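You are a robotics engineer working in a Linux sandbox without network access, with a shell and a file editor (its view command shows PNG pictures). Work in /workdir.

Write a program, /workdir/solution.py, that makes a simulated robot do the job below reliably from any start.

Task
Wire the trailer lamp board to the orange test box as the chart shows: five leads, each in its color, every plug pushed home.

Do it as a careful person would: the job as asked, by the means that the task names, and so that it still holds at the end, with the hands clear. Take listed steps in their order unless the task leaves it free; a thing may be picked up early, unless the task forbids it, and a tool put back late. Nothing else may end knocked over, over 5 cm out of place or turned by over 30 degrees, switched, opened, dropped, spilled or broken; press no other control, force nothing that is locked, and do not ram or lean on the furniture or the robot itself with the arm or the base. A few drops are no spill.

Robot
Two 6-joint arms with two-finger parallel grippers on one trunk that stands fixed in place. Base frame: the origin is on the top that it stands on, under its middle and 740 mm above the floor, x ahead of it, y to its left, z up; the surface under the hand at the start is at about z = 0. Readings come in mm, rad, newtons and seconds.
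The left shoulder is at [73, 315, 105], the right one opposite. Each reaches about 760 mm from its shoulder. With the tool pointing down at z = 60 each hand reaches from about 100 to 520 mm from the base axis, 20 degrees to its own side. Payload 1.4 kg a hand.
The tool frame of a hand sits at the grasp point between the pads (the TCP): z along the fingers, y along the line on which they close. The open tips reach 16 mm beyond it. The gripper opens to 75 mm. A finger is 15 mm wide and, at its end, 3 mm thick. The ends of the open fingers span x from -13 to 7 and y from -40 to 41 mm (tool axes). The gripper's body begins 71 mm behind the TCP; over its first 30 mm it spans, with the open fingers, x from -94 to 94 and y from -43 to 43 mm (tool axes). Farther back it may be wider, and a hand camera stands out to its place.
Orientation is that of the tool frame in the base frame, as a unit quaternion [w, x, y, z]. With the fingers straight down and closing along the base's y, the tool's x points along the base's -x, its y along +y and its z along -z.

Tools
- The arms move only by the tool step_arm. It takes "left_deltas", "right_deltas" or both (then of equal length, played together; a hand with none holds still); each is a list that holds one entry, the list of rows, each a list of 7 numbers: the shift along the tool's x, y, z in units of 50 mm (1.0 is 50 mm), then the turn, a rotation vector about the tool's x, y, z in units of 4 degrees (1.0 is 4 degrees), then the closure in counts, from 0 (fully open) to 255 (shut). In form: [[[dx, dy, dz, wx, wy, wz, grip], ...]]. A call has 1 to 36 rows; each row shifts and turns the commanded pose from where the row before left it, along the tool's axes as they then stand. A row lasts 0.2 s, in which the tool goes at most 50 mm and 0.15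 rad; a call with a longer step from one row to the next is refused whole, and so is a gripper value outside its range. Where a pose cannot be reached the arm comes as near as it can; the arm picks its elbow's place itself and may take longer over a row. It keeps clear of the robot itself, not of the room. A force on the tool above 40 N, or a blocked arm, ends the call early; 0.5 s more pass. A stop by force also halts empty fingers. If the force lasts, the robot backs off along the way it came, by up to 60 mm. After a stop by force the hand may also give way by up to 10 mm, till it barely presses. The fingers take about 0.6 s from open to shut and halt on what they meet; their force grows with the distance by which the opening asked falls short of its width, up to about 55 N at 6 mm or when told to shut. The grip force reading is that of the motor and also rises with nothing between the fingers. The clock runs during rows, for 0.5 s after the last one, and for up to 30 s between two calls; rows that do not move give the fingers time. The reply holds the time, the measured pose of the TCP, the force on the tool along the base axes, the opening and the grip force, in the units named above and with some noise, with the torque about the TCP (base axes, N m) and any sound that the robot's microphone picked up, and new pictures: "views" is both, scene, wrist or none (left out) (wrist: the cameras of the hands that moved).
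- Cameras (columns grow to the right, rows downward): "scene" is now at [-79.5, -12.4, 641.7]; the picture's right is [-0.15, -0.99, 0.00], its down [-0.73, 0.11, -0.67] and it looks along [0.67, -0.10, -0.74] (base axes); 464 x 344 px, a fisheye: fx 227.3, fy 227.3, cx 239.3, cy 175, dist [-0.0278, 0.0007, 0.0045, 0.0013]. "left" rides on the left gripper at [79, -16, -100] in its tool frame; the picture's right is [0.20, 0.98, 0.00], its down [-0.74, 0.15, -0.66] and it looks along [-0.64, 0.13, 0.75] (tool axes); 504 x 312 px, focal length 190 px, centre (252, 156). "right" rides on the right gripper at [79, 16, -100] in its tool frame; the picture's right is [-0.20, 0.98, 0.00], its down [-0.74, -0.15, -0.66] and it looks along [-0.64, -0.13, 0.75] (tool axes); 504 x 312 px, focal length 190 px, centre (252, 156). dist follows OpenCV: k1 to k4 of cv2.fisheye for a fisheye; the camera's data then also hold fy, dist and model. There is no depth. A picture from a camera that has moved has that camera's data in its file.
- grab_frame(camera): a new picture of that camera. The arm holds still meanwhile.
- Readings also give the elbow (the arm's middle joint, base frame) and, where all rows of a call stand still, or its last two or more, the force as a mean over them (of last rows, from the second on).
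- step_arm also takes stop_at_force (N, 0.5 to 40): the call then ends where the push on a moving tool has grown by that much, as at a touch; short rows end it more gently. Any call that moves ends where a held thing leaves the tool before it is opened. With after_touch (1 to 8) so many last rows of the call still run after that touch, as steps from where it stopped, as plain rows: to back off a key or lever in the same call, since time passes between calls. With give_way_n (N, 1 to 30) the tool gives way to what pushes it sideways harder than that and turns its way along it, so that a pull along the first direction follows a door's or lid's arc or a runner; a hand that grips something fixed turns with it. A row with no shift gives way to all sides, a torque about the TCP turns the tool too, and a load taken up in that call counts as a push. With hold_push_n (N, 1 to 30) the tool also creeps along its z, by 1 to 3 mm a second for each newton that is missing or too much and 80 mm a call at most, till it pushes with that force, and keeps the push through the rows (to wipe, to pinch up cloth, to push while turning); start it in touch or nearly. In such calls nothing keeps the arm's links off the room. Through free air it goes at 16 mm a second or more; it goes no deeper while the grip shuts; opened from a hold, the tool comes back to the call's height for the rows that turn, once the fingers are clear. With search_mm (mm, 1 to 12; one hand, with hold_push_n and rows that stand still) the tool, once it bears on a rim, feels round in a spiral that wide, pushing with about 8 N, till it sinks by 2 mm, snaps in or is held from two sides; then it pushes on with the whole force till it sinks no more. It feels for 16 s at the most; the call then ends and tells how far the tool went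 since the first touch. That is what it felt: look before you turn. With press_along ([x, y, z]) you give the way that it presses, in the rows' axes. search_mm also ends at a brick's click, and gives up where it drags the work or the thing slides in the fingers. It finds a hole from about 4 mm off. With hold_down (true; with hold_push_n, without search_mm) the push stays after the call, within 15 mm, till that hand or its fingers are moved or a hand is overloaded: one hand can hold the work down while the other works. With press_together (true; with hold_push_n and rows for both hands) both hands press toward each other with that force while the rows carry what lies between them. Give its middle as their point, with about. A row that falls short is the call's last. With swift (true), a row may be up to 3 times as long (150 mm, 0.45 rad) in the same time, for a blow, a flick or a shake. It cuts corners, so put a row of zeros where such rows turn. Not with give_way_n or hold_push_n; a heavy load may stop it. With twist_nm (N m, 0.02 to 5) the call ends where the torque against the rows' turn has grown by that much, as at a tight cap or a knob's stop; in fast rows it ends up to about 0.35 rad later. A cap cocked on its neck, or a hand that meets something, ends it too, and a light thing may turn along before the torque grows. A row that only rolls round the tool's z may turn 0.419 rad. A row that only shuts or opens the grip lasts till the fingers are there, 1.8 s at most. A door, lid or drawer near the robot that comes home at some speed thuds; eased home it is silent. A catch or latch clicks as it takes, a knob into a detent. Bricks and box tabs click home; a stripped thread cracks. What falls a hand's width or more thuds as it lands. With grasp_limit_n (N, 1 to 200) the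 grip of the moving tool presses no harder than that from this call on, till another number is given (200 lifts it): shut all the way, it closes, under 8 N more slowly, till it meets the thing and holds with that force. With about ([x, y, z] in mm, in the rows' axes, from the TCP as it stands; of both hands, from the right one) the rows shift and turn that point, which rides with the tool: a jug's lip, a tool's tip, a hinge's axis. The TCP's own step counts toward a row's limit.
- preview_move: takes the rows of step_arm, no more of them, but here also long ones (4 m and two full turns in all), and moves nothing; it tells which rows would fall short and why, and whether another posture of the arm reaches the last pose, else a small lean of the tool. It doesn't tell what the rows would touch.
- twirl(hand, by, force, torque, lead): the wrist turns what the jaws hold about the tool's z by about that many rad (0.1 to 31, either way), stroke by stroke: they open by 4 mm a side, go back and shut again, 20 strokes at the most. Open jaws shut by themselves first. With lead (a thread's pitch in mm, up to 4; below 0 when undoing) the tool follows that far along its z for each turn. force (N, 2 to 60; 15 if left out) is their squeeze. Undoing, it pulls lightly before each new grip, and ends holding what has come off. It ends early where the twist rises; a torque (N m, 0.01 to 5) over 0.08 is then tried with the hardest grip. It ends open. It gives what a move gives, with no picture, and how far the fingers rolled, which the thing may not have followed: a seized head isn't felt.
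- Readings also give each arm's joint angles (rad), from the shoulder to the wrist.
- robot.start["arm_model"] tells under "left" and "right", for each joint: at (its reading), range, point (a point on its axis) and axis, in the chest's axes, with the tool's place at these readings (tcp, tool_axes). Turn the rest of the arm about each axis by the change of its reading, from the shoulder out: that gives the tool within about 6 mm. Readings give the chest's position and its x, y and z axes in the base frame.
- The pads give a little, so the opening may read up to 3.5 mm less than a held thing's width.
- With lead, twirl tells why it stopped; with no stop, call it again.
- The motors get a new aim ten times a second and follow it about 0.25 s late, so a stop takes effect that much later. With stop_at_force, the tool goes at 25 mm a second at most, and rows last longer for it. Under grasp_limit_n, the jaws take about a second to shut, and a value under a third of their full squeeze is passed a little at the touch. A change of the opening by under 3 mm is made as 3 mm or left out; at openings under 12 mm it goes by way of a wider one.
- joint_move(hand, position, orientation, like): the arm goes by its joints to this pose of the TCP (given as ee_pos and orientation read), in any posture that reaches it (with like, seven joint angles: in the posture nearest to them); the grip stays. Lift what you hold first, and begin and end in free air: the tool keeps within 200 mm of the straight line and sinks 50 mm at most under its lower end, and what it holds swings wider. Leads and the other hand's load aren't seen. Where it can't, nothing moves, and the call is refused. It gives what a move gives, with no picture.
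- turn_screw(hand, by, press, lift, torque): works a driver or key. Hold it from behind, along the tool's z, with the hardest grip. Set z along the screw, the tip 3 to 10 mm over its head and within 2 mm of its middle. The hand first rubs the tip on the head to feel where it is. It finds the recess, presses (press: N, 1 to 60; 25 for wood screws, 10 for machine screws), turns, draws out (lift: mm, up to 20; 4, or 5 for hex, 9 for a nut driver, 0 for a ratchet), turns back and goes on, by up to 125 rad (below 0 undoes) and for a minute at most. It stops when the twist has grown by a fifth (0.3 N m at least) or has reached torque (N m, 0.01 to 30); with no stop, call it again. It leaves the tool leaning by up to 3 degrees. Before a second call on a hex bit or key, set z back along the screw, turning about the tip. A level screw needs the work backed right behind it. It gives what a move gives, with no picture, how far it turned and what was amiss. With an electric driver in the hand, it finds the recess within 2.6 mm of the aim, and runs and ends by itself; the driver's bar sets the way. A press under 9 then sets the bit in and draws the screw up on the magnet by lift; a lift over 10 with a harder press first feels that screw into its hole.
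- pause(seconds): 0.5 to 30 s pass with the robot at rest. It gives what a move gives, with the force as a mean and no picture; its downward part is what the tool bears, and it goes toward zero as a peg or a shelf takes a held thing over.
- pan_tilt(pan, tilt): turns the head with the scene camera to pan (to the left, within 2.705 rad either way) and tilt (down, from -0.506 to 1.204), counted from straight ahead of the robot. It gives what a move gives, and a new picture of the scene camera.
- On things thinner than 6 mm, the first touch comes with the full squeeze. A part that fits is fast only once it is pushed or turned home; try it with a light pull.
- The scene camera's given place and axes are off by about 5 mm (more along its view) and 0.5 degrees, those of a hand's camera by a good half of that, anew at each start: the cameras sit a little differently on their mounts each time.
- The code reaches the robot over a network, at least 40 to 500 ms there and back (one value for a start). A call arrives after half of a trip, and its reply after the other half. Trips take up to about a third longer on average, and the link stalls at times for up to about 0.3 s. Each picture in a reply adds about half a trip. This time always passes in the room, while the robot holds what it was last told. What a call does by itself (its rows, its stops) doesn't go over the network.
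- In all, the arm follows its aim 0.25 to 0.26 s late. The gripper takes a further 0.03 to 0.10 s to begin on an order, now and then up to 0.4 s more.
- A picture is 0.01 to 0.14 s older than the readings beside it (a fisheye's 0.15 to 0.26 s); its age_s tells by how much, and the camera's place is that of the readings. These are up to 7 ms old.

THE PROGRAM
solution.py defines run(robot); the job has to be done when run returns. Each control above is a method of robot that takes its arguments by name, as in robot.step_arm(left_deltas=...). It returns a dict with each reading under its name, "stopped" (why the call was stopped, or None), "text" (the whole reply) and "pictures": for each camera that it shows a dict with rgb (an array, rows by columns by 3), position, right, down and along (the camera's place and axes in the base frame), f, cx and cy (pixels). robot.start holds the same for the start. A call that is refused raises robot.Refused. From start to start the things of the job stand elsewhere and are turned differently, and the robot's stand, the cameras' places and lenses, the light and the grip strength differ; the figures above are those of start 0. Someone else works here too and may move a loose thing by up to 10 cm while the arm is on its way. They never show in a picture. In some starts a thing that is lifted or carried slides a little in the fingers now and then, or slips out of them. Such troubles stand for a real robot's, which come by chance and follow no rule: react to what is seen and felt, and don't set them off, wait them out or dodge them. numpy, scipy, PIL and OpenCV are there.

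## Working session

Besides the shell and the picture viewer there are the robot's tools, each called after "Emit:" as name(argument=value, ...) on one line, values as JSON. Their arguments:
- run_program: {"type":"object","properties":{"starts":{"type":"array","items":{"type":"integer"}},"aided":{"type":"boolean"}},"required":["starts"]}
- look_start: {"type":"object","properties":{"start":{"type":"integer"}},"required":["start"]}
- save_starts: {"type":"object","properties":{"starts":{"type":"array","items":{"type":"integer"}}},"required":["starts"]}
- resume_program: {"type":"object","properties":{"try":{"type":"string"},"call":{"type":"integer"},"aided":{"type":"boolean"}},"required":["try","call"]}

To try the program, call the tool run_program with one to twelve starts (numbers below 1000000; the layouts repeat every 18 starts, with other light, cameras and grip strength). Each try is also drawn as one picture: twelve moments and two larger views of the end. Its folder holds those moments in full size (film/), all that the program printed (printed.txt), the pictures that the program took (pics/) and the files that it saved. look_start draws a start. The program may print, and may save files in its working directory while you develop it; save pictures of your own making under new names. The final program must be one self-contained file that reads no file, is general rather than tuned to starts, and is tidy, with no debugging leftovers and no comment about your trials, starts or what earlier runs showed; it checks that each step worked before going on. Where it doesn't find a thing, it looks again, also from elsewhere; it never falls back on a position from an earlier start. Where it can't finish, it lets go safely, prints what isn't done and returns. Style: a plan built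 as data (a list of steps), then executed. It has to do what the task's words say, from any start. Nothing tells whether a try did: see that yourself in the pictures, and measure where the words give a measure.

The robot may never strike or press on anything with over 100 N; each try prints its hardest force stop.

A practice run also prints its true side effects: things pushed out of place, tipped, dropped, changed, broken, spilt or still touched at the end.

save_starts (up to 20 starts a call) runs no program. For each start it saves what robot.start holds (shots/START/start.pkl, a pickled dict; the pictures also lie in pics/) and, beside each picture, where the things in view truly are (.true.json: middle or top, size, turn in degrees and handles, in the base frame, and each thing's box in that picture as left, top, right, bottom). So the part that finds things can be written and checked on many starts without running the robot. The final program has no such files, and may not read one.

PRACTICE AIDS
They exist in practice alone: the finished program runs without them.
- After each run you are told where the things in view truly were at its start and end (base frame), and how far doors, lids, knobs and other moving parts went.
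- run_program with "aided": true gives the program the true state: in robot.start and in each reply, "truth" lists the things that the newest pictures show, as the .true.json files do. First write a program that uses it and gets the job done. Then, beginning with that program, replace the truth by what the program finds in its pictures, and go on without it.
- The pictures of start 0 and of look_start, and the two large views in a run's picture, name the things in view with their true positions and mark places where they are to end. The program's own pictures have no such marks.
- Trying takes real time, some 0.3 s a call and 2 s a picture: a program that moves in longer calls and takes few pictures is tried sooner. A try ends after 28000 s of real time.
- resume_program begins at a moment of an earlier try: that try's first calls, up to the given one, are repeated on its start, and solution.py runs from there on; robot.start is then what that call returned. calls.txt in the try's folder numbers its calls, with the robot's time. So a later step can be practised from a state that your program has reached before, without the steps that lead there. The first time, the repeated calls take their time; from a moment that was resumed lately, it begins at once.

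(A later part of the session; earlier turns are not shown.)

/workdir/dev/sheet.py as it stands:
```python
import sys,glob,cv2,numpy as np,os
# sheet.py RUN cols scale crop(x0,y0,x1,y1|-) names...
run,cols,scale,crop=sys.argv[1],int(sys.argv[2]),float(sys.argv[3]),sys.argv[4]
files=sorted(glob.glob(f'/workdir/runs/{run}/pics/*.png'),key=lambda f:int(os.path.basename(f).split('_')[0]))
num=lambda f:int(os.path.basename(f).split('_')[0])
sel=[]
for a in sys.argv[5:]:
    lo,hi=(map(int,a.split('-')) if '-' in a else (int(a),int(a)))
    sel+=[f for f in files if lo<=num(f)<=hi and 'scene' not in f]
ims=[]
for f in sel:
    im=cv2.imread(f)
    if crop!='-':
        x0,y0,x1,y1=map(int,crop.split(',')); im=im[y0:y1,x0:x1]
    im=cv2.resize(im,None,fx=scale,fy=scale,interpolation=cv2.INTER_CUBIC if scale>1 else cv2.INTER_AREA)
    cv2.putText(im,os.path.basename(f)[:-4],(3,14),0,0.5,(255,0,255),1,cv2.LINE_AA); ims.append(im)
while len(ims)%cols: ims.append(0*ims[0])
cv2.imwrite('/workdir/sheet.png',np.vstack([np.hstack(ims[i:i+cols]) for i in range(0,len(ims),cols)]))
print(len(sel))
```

View /workdir/sheet.png

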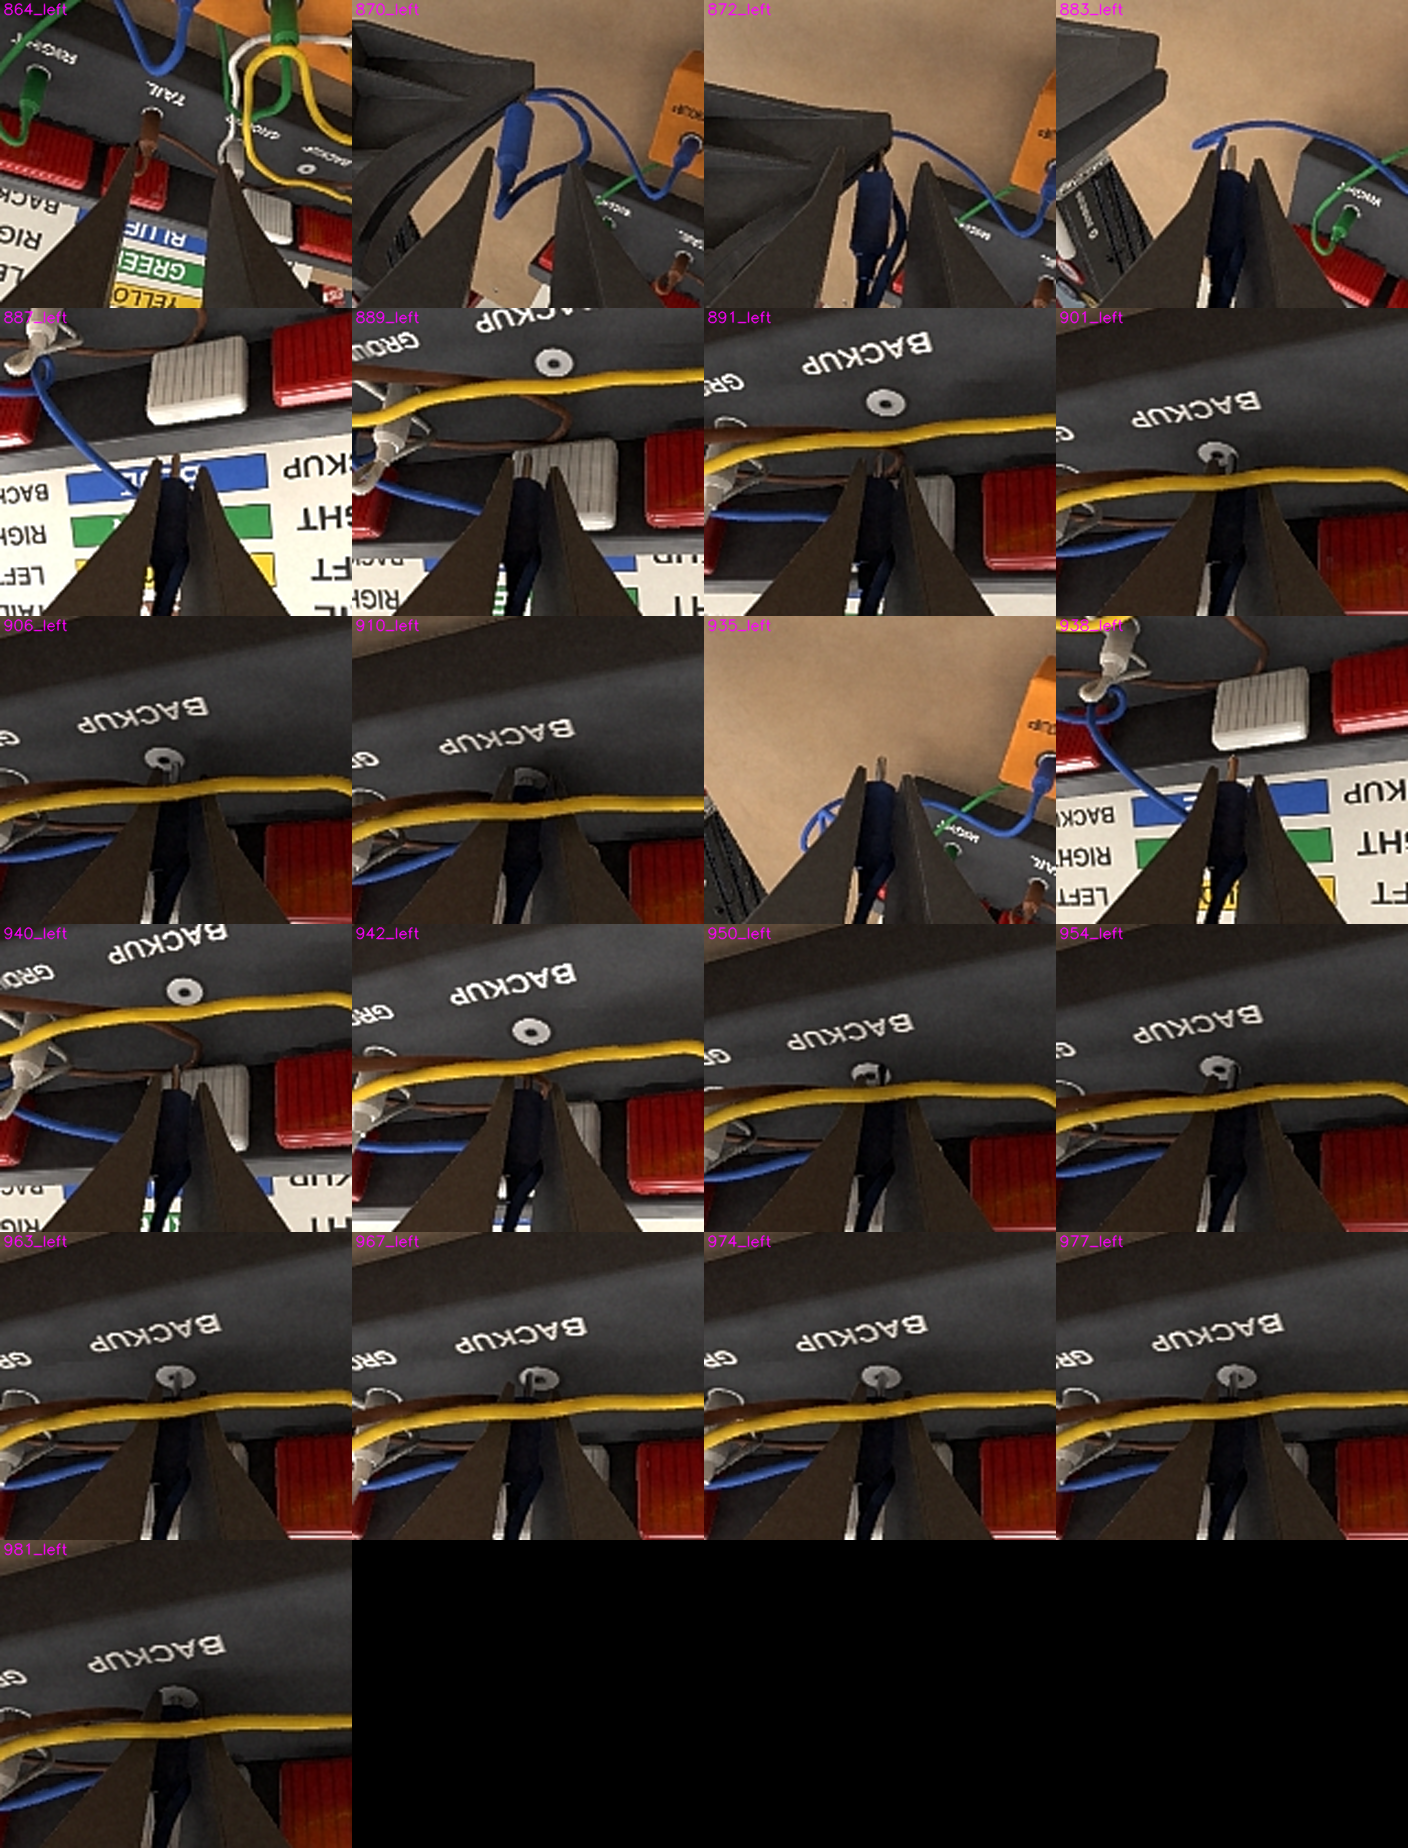

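```bash
cd /workdir; python dev/sheet.py 046_start146 2 1.8 - 982-1100; cp sheet.png s1.png; python dev/sheet.py 046_start146 3 5 200,90,300,190 891 901 910 942 950 981; cp sheet.png s2.png
```

```text
2
6
```

View /workdir/s1.png

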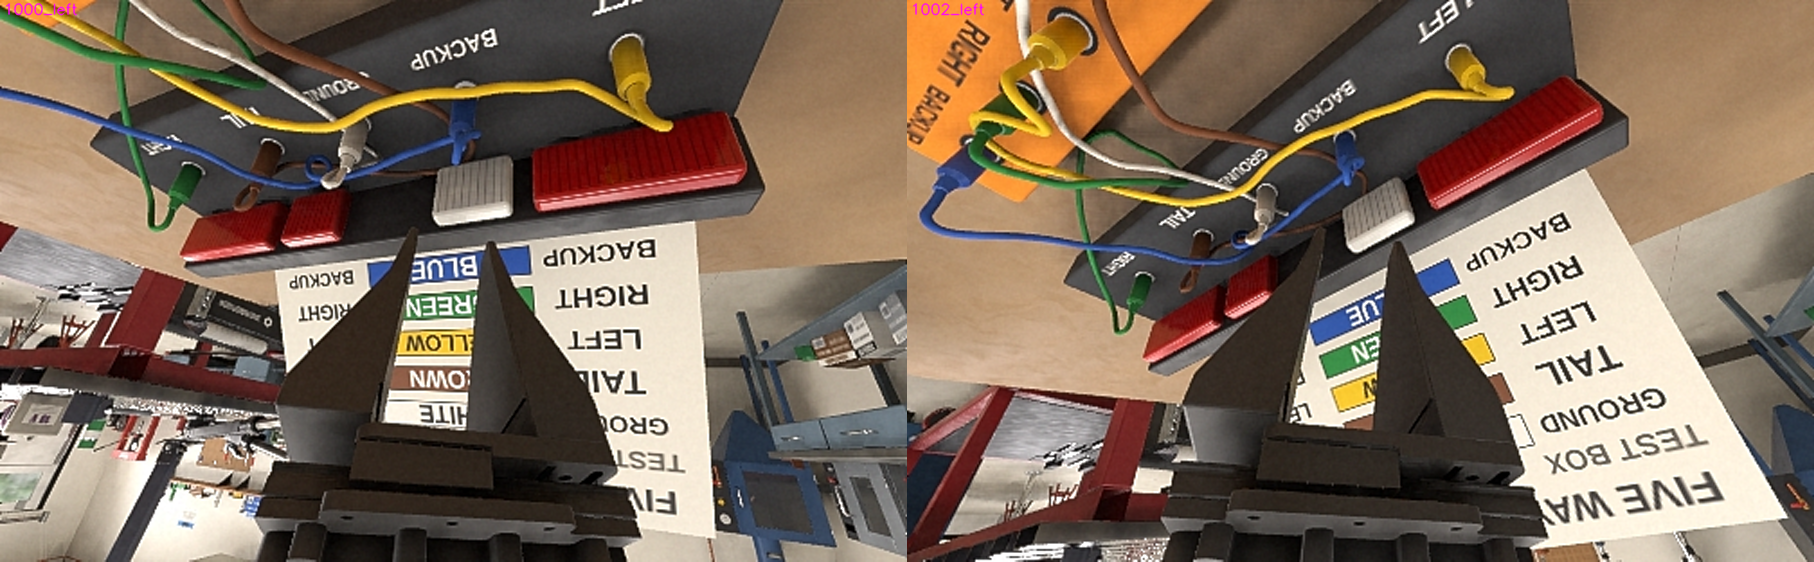

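View /workdir/s2.png

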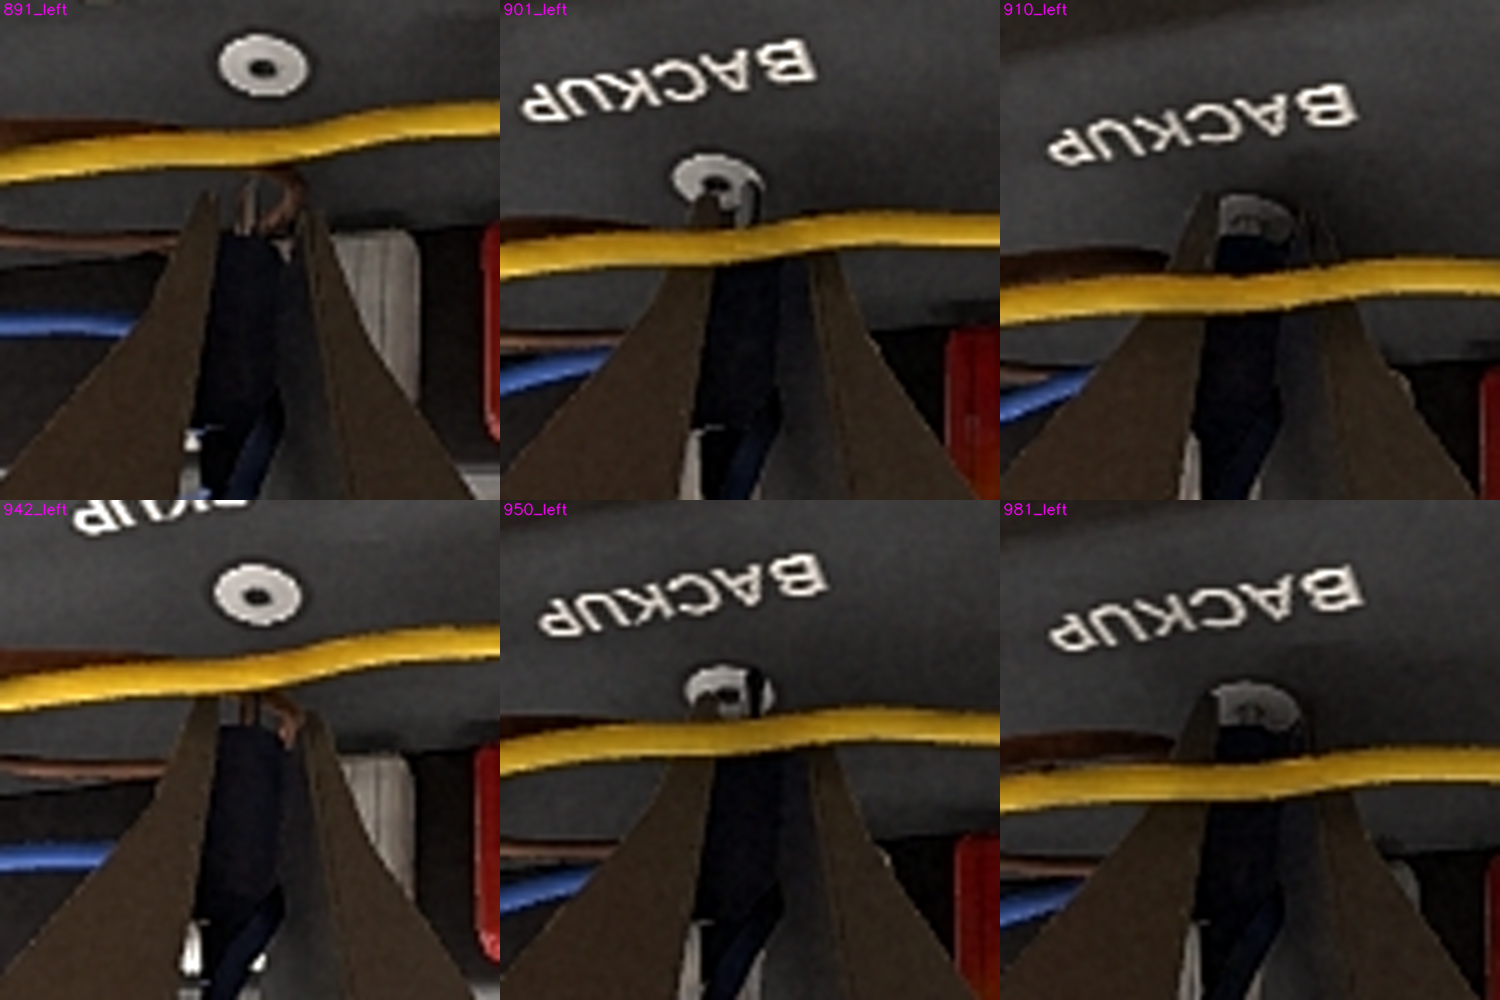

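```bash
cd /workdir; python dev/sheet.py 046_start146 4 4 200,90,300,190 714 719 733 801 834 856 870 872 883 887 935 938; cp sheet.png s2.png; sed -n 809,832p runs/046_start146/calls.txt | tr '\n' ';'
```

```text
12
809 2118.4 s step_arm;810 2119.5 s step_arm;811 2120.6 s step_arm;812 2121.7 s step_arm;813 2122.8 s step_arm;814 2124.1 s step_arm;815 2125.4 s step_arm;816 2127.6 s step_arm;817 2128.5 s step_arm;818 2136.7 s step_arm;819 2140.2 s step_arm;820 2146.6 s step_arm;821 2147.4 s step_arm;822 2151.5 s step_arm;823 2152.4 s step_arm;824 2155.3 s step_arm;825 2156.2 s step_arm;826 2158.6 s step_arm;827 2159.9 s step_arm;828 2161.2 s step_arm;829 2162.2 s step_arm;830 2163.3 s step_arm;831 2164.4 s step_arm;832 2165.5 s step_arm;
```

View /workdir/s2.png

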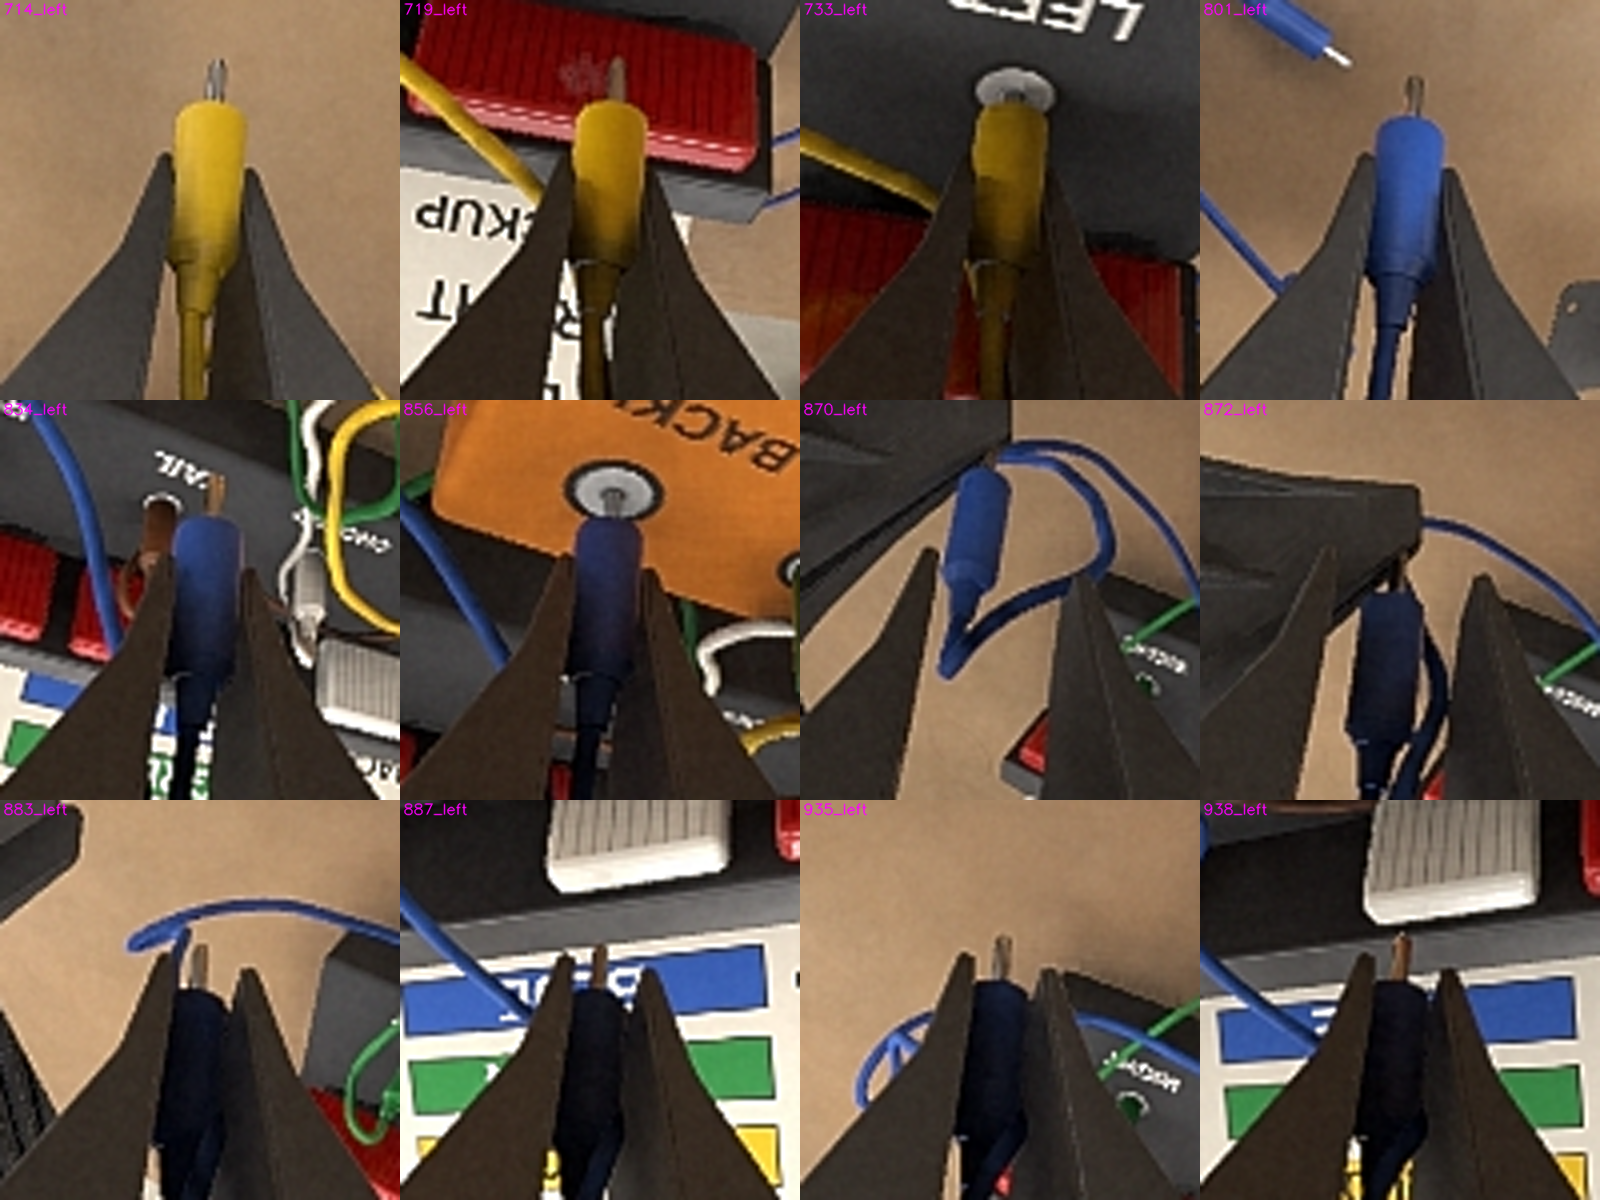

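```bash
cd /workdir; python dev/sheet.py 046_start137 5 0.72 - 633-856; cp sheet.png s1.png;  python dev/sheet.py 046_start137 5 0.72 - 170-266; cp sheet.png s2.png
```

```text
41
19
```

View /workdir/s1.png

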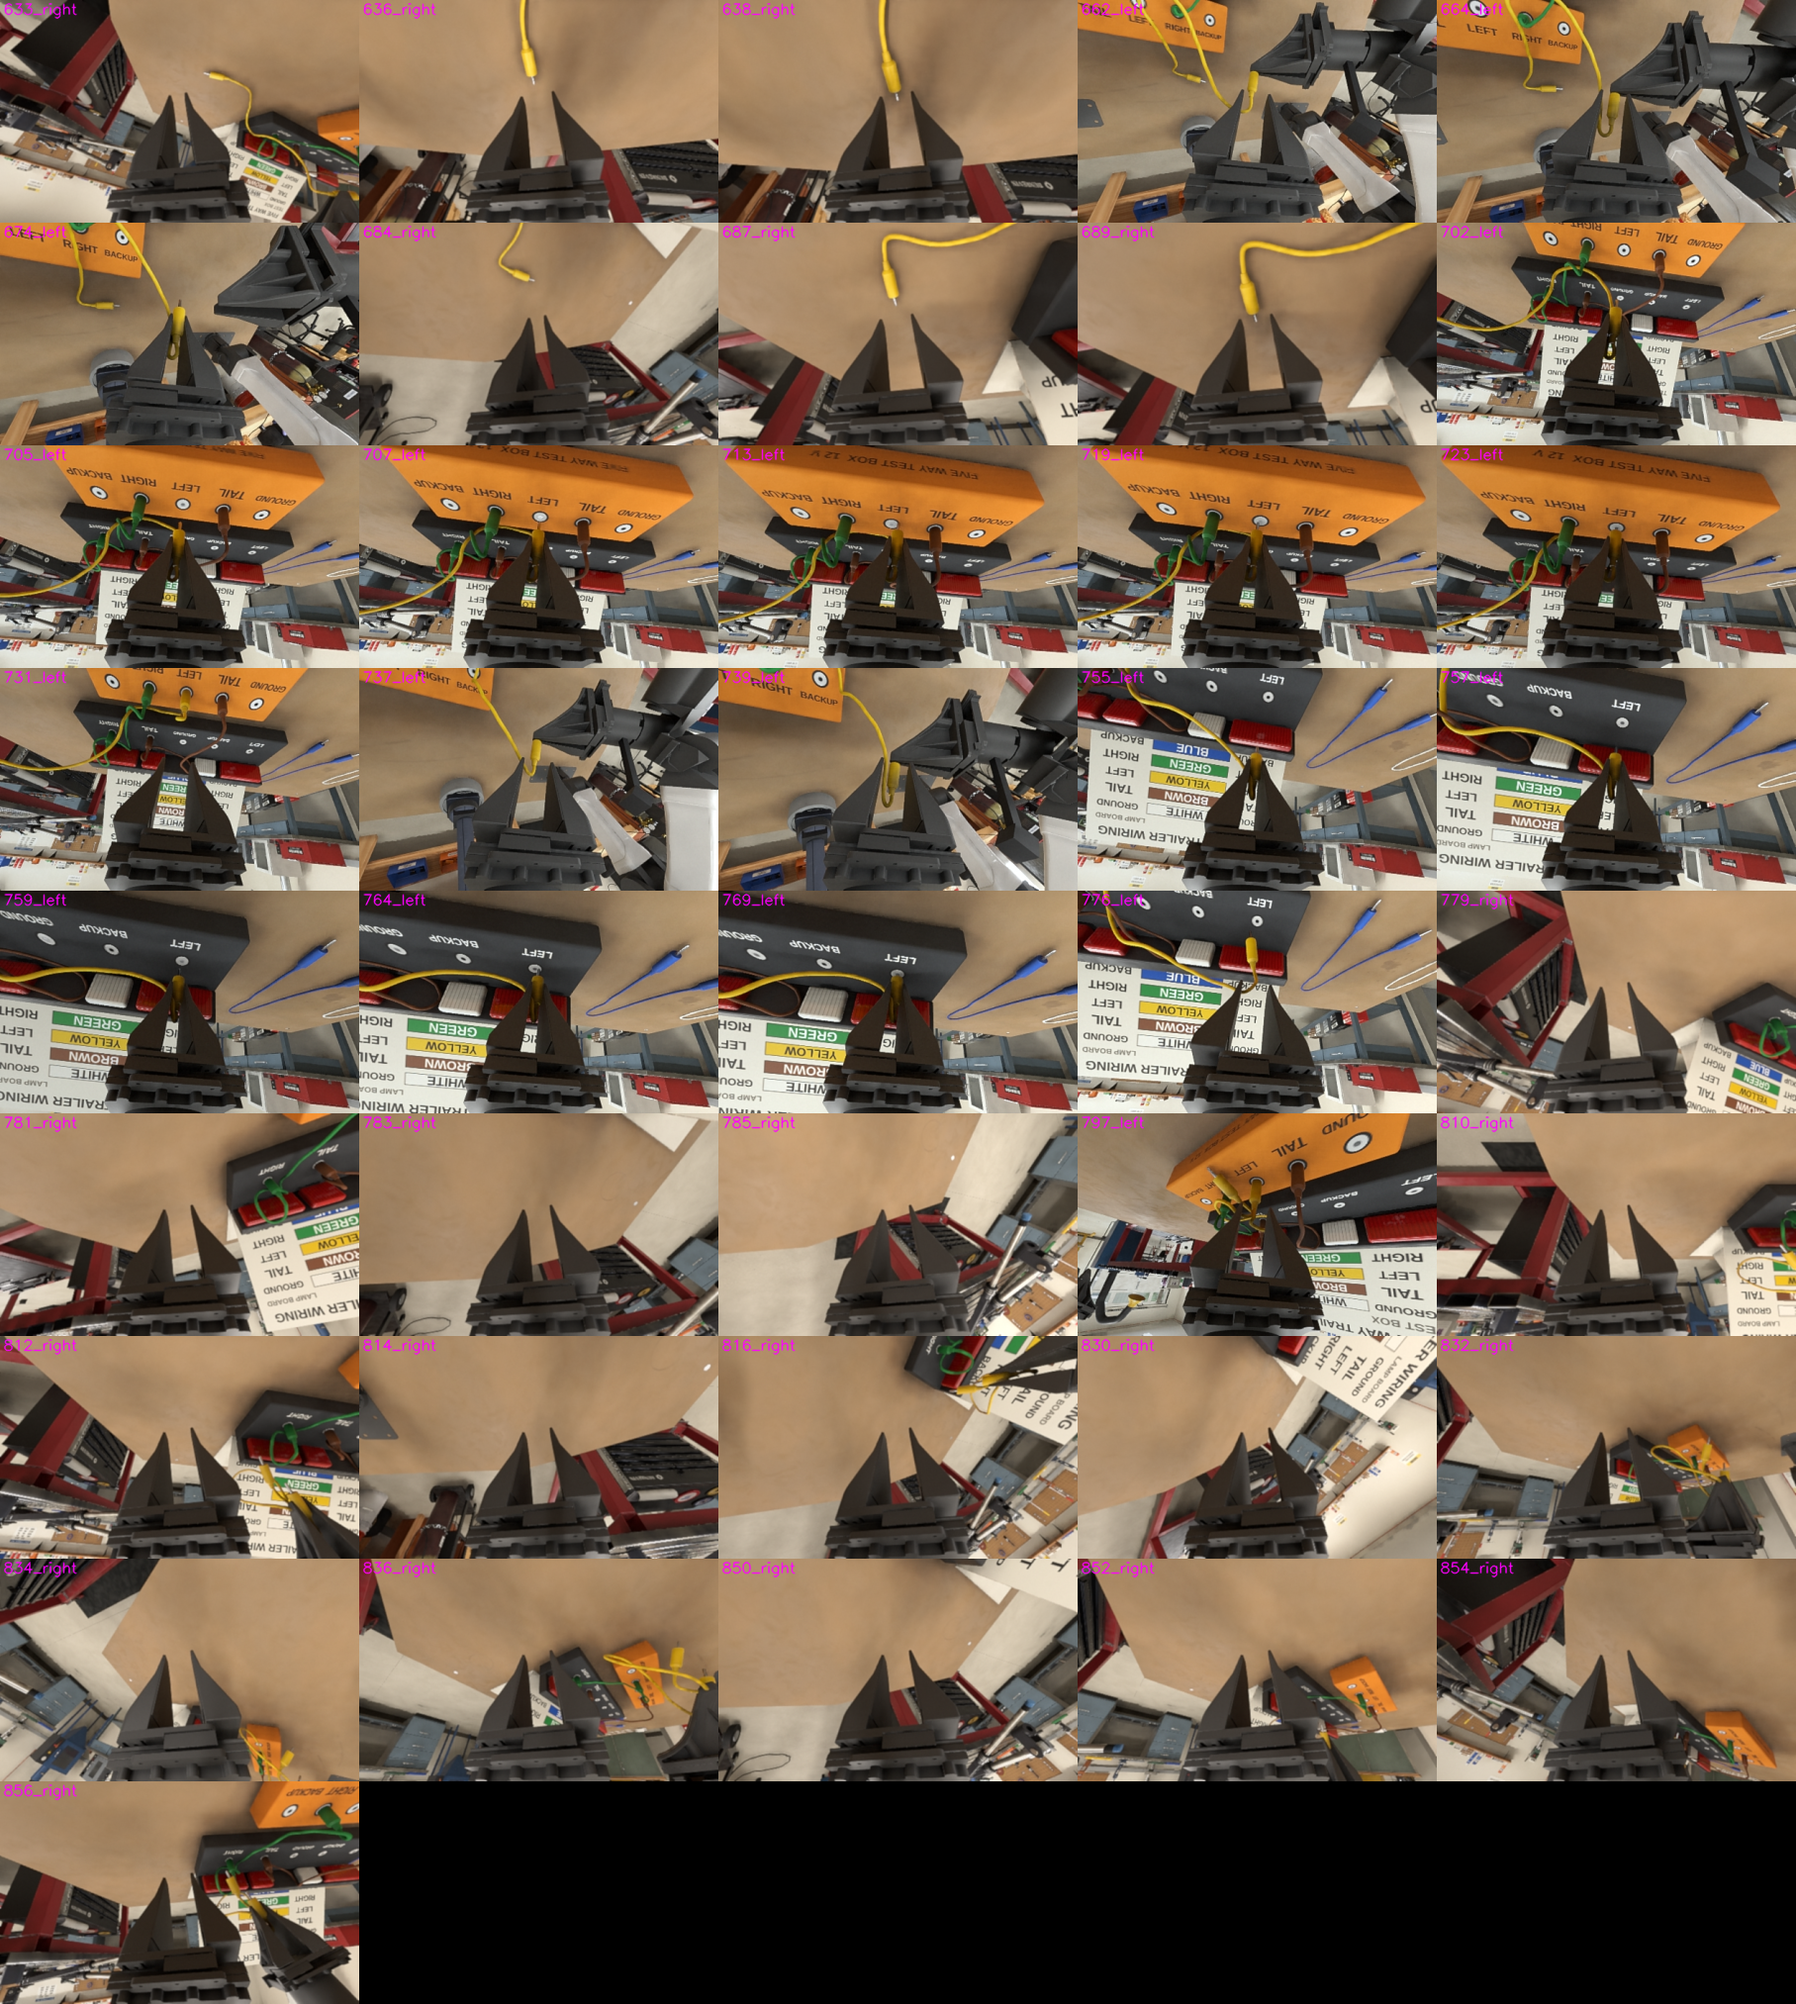

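View /workdir/s2.png

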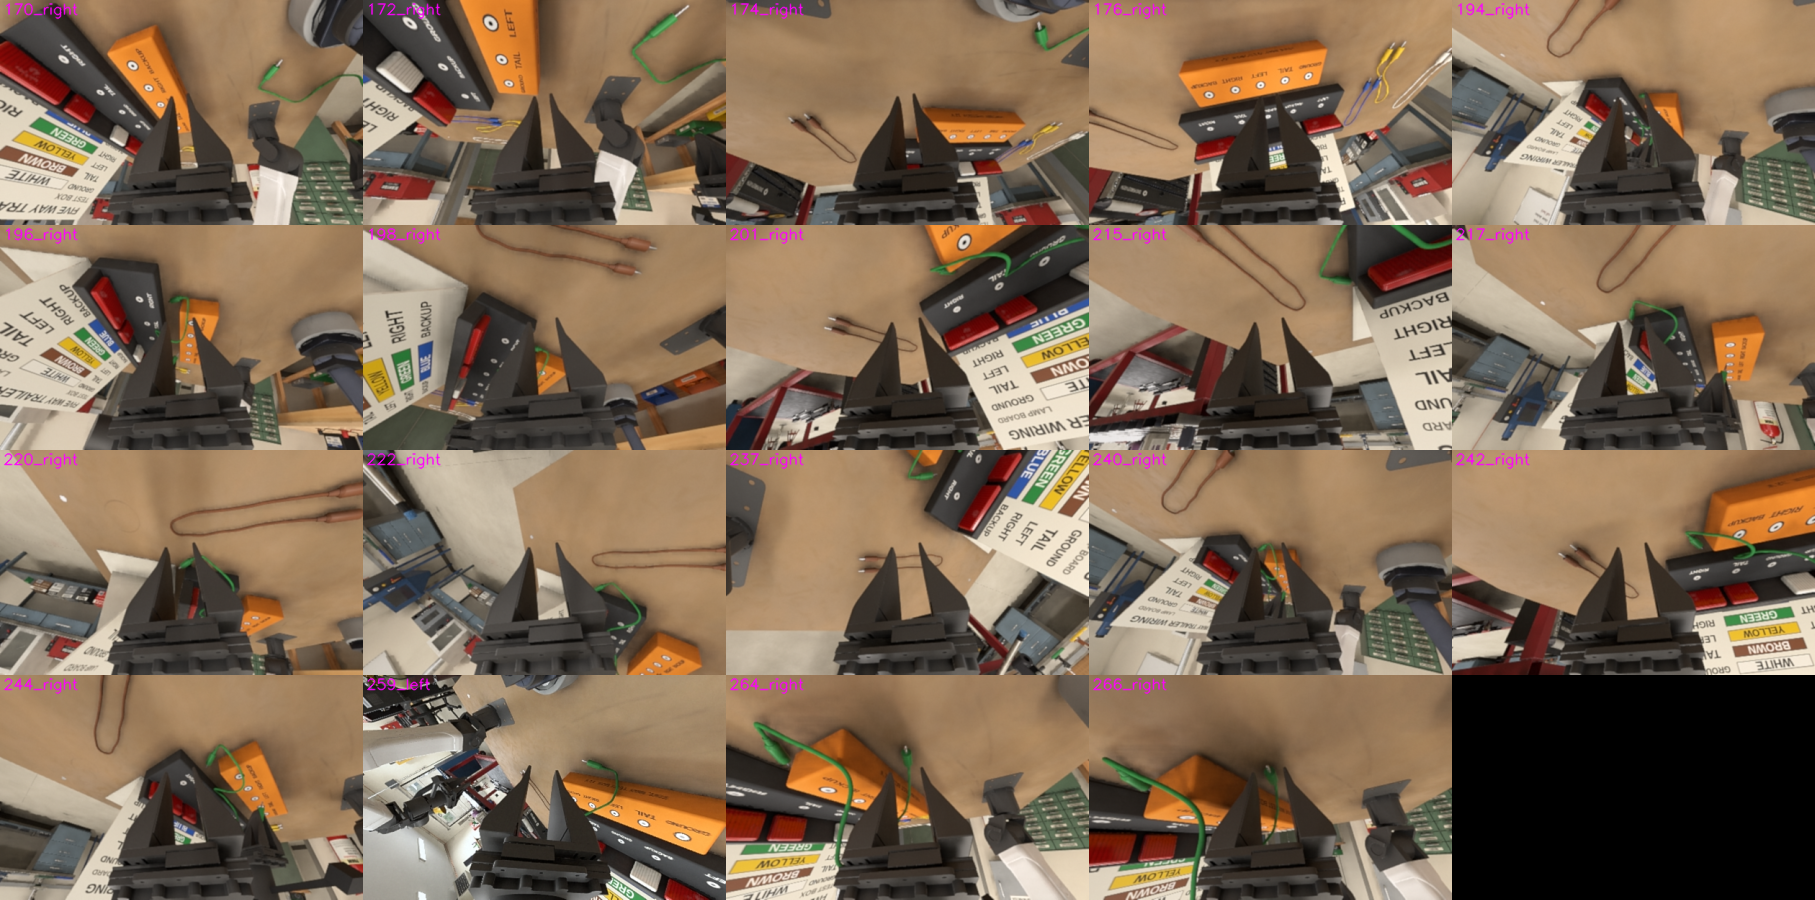

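```bash
cd /workdir; python dev/sheet.py 046_start137 4 2.2 150,70,360,280 737 739 755 757 769 776 797 664 674 702 731 899; cp sheet.png s1.png; python dev/sheet.py 046_start137 3 1.25 - 812 816 832 836 856 870-895; cp sheet.png s2.png; sed -n 685,740p runs/046_start137/calls.txt | tr '\n' ';' | sed 's/step_arm//g'
```

```text
12
13
685 1767.8 s ;686 1769.4 s ;687 1771.6 s ;688 1783.8 s ;689 1785.1 s ;690 1793.1 s ;691 1799.7 s ;692 1800.4 s ;693 1804.2 s ;694 1805.0 s ;695 1807.5 s ;696 1808.3 s ;697 1810.4 s ;698 1811.6 s ;699 1812.5 s ;700 1815.1 s ;701 1815.9 s ;702 1817.3 s ;703 1818.5 s ;704 1819.5 s ;705 1822.2 s ;706 1823.1 s ;707 1825.9 s ;708 1829.3 s ;709 1834.1 s ;710 1836.1 s ;711 1838.2 s ;712 1840.8 s ;713 1841.6 s ;714 1845.7 s ;715 1850.5 s ;716 1851.2 s ;717 1854.7 s ;718 1855.5 s ;719 1859.7 s ;720 1860.5 s ;721 1863.4 s ;722 1864.1 s ;723 1865.0 s ;724 1865.7 s ;725 1866.7 s ;726 1867.7 s ;727 1869.2 s ;728 1870.6 s ;729 1873.4 s ;730 1874.4 s ;731 1879.2 s ;732 1881.8 s ;733 1882.5 s ;734 1884.3 s ;735 1885.2 s ;736 1886.2 s ;737 1887.6 s ;738 1891.5 s ;739 1894.1 s ;740 1900.1 s ;
```

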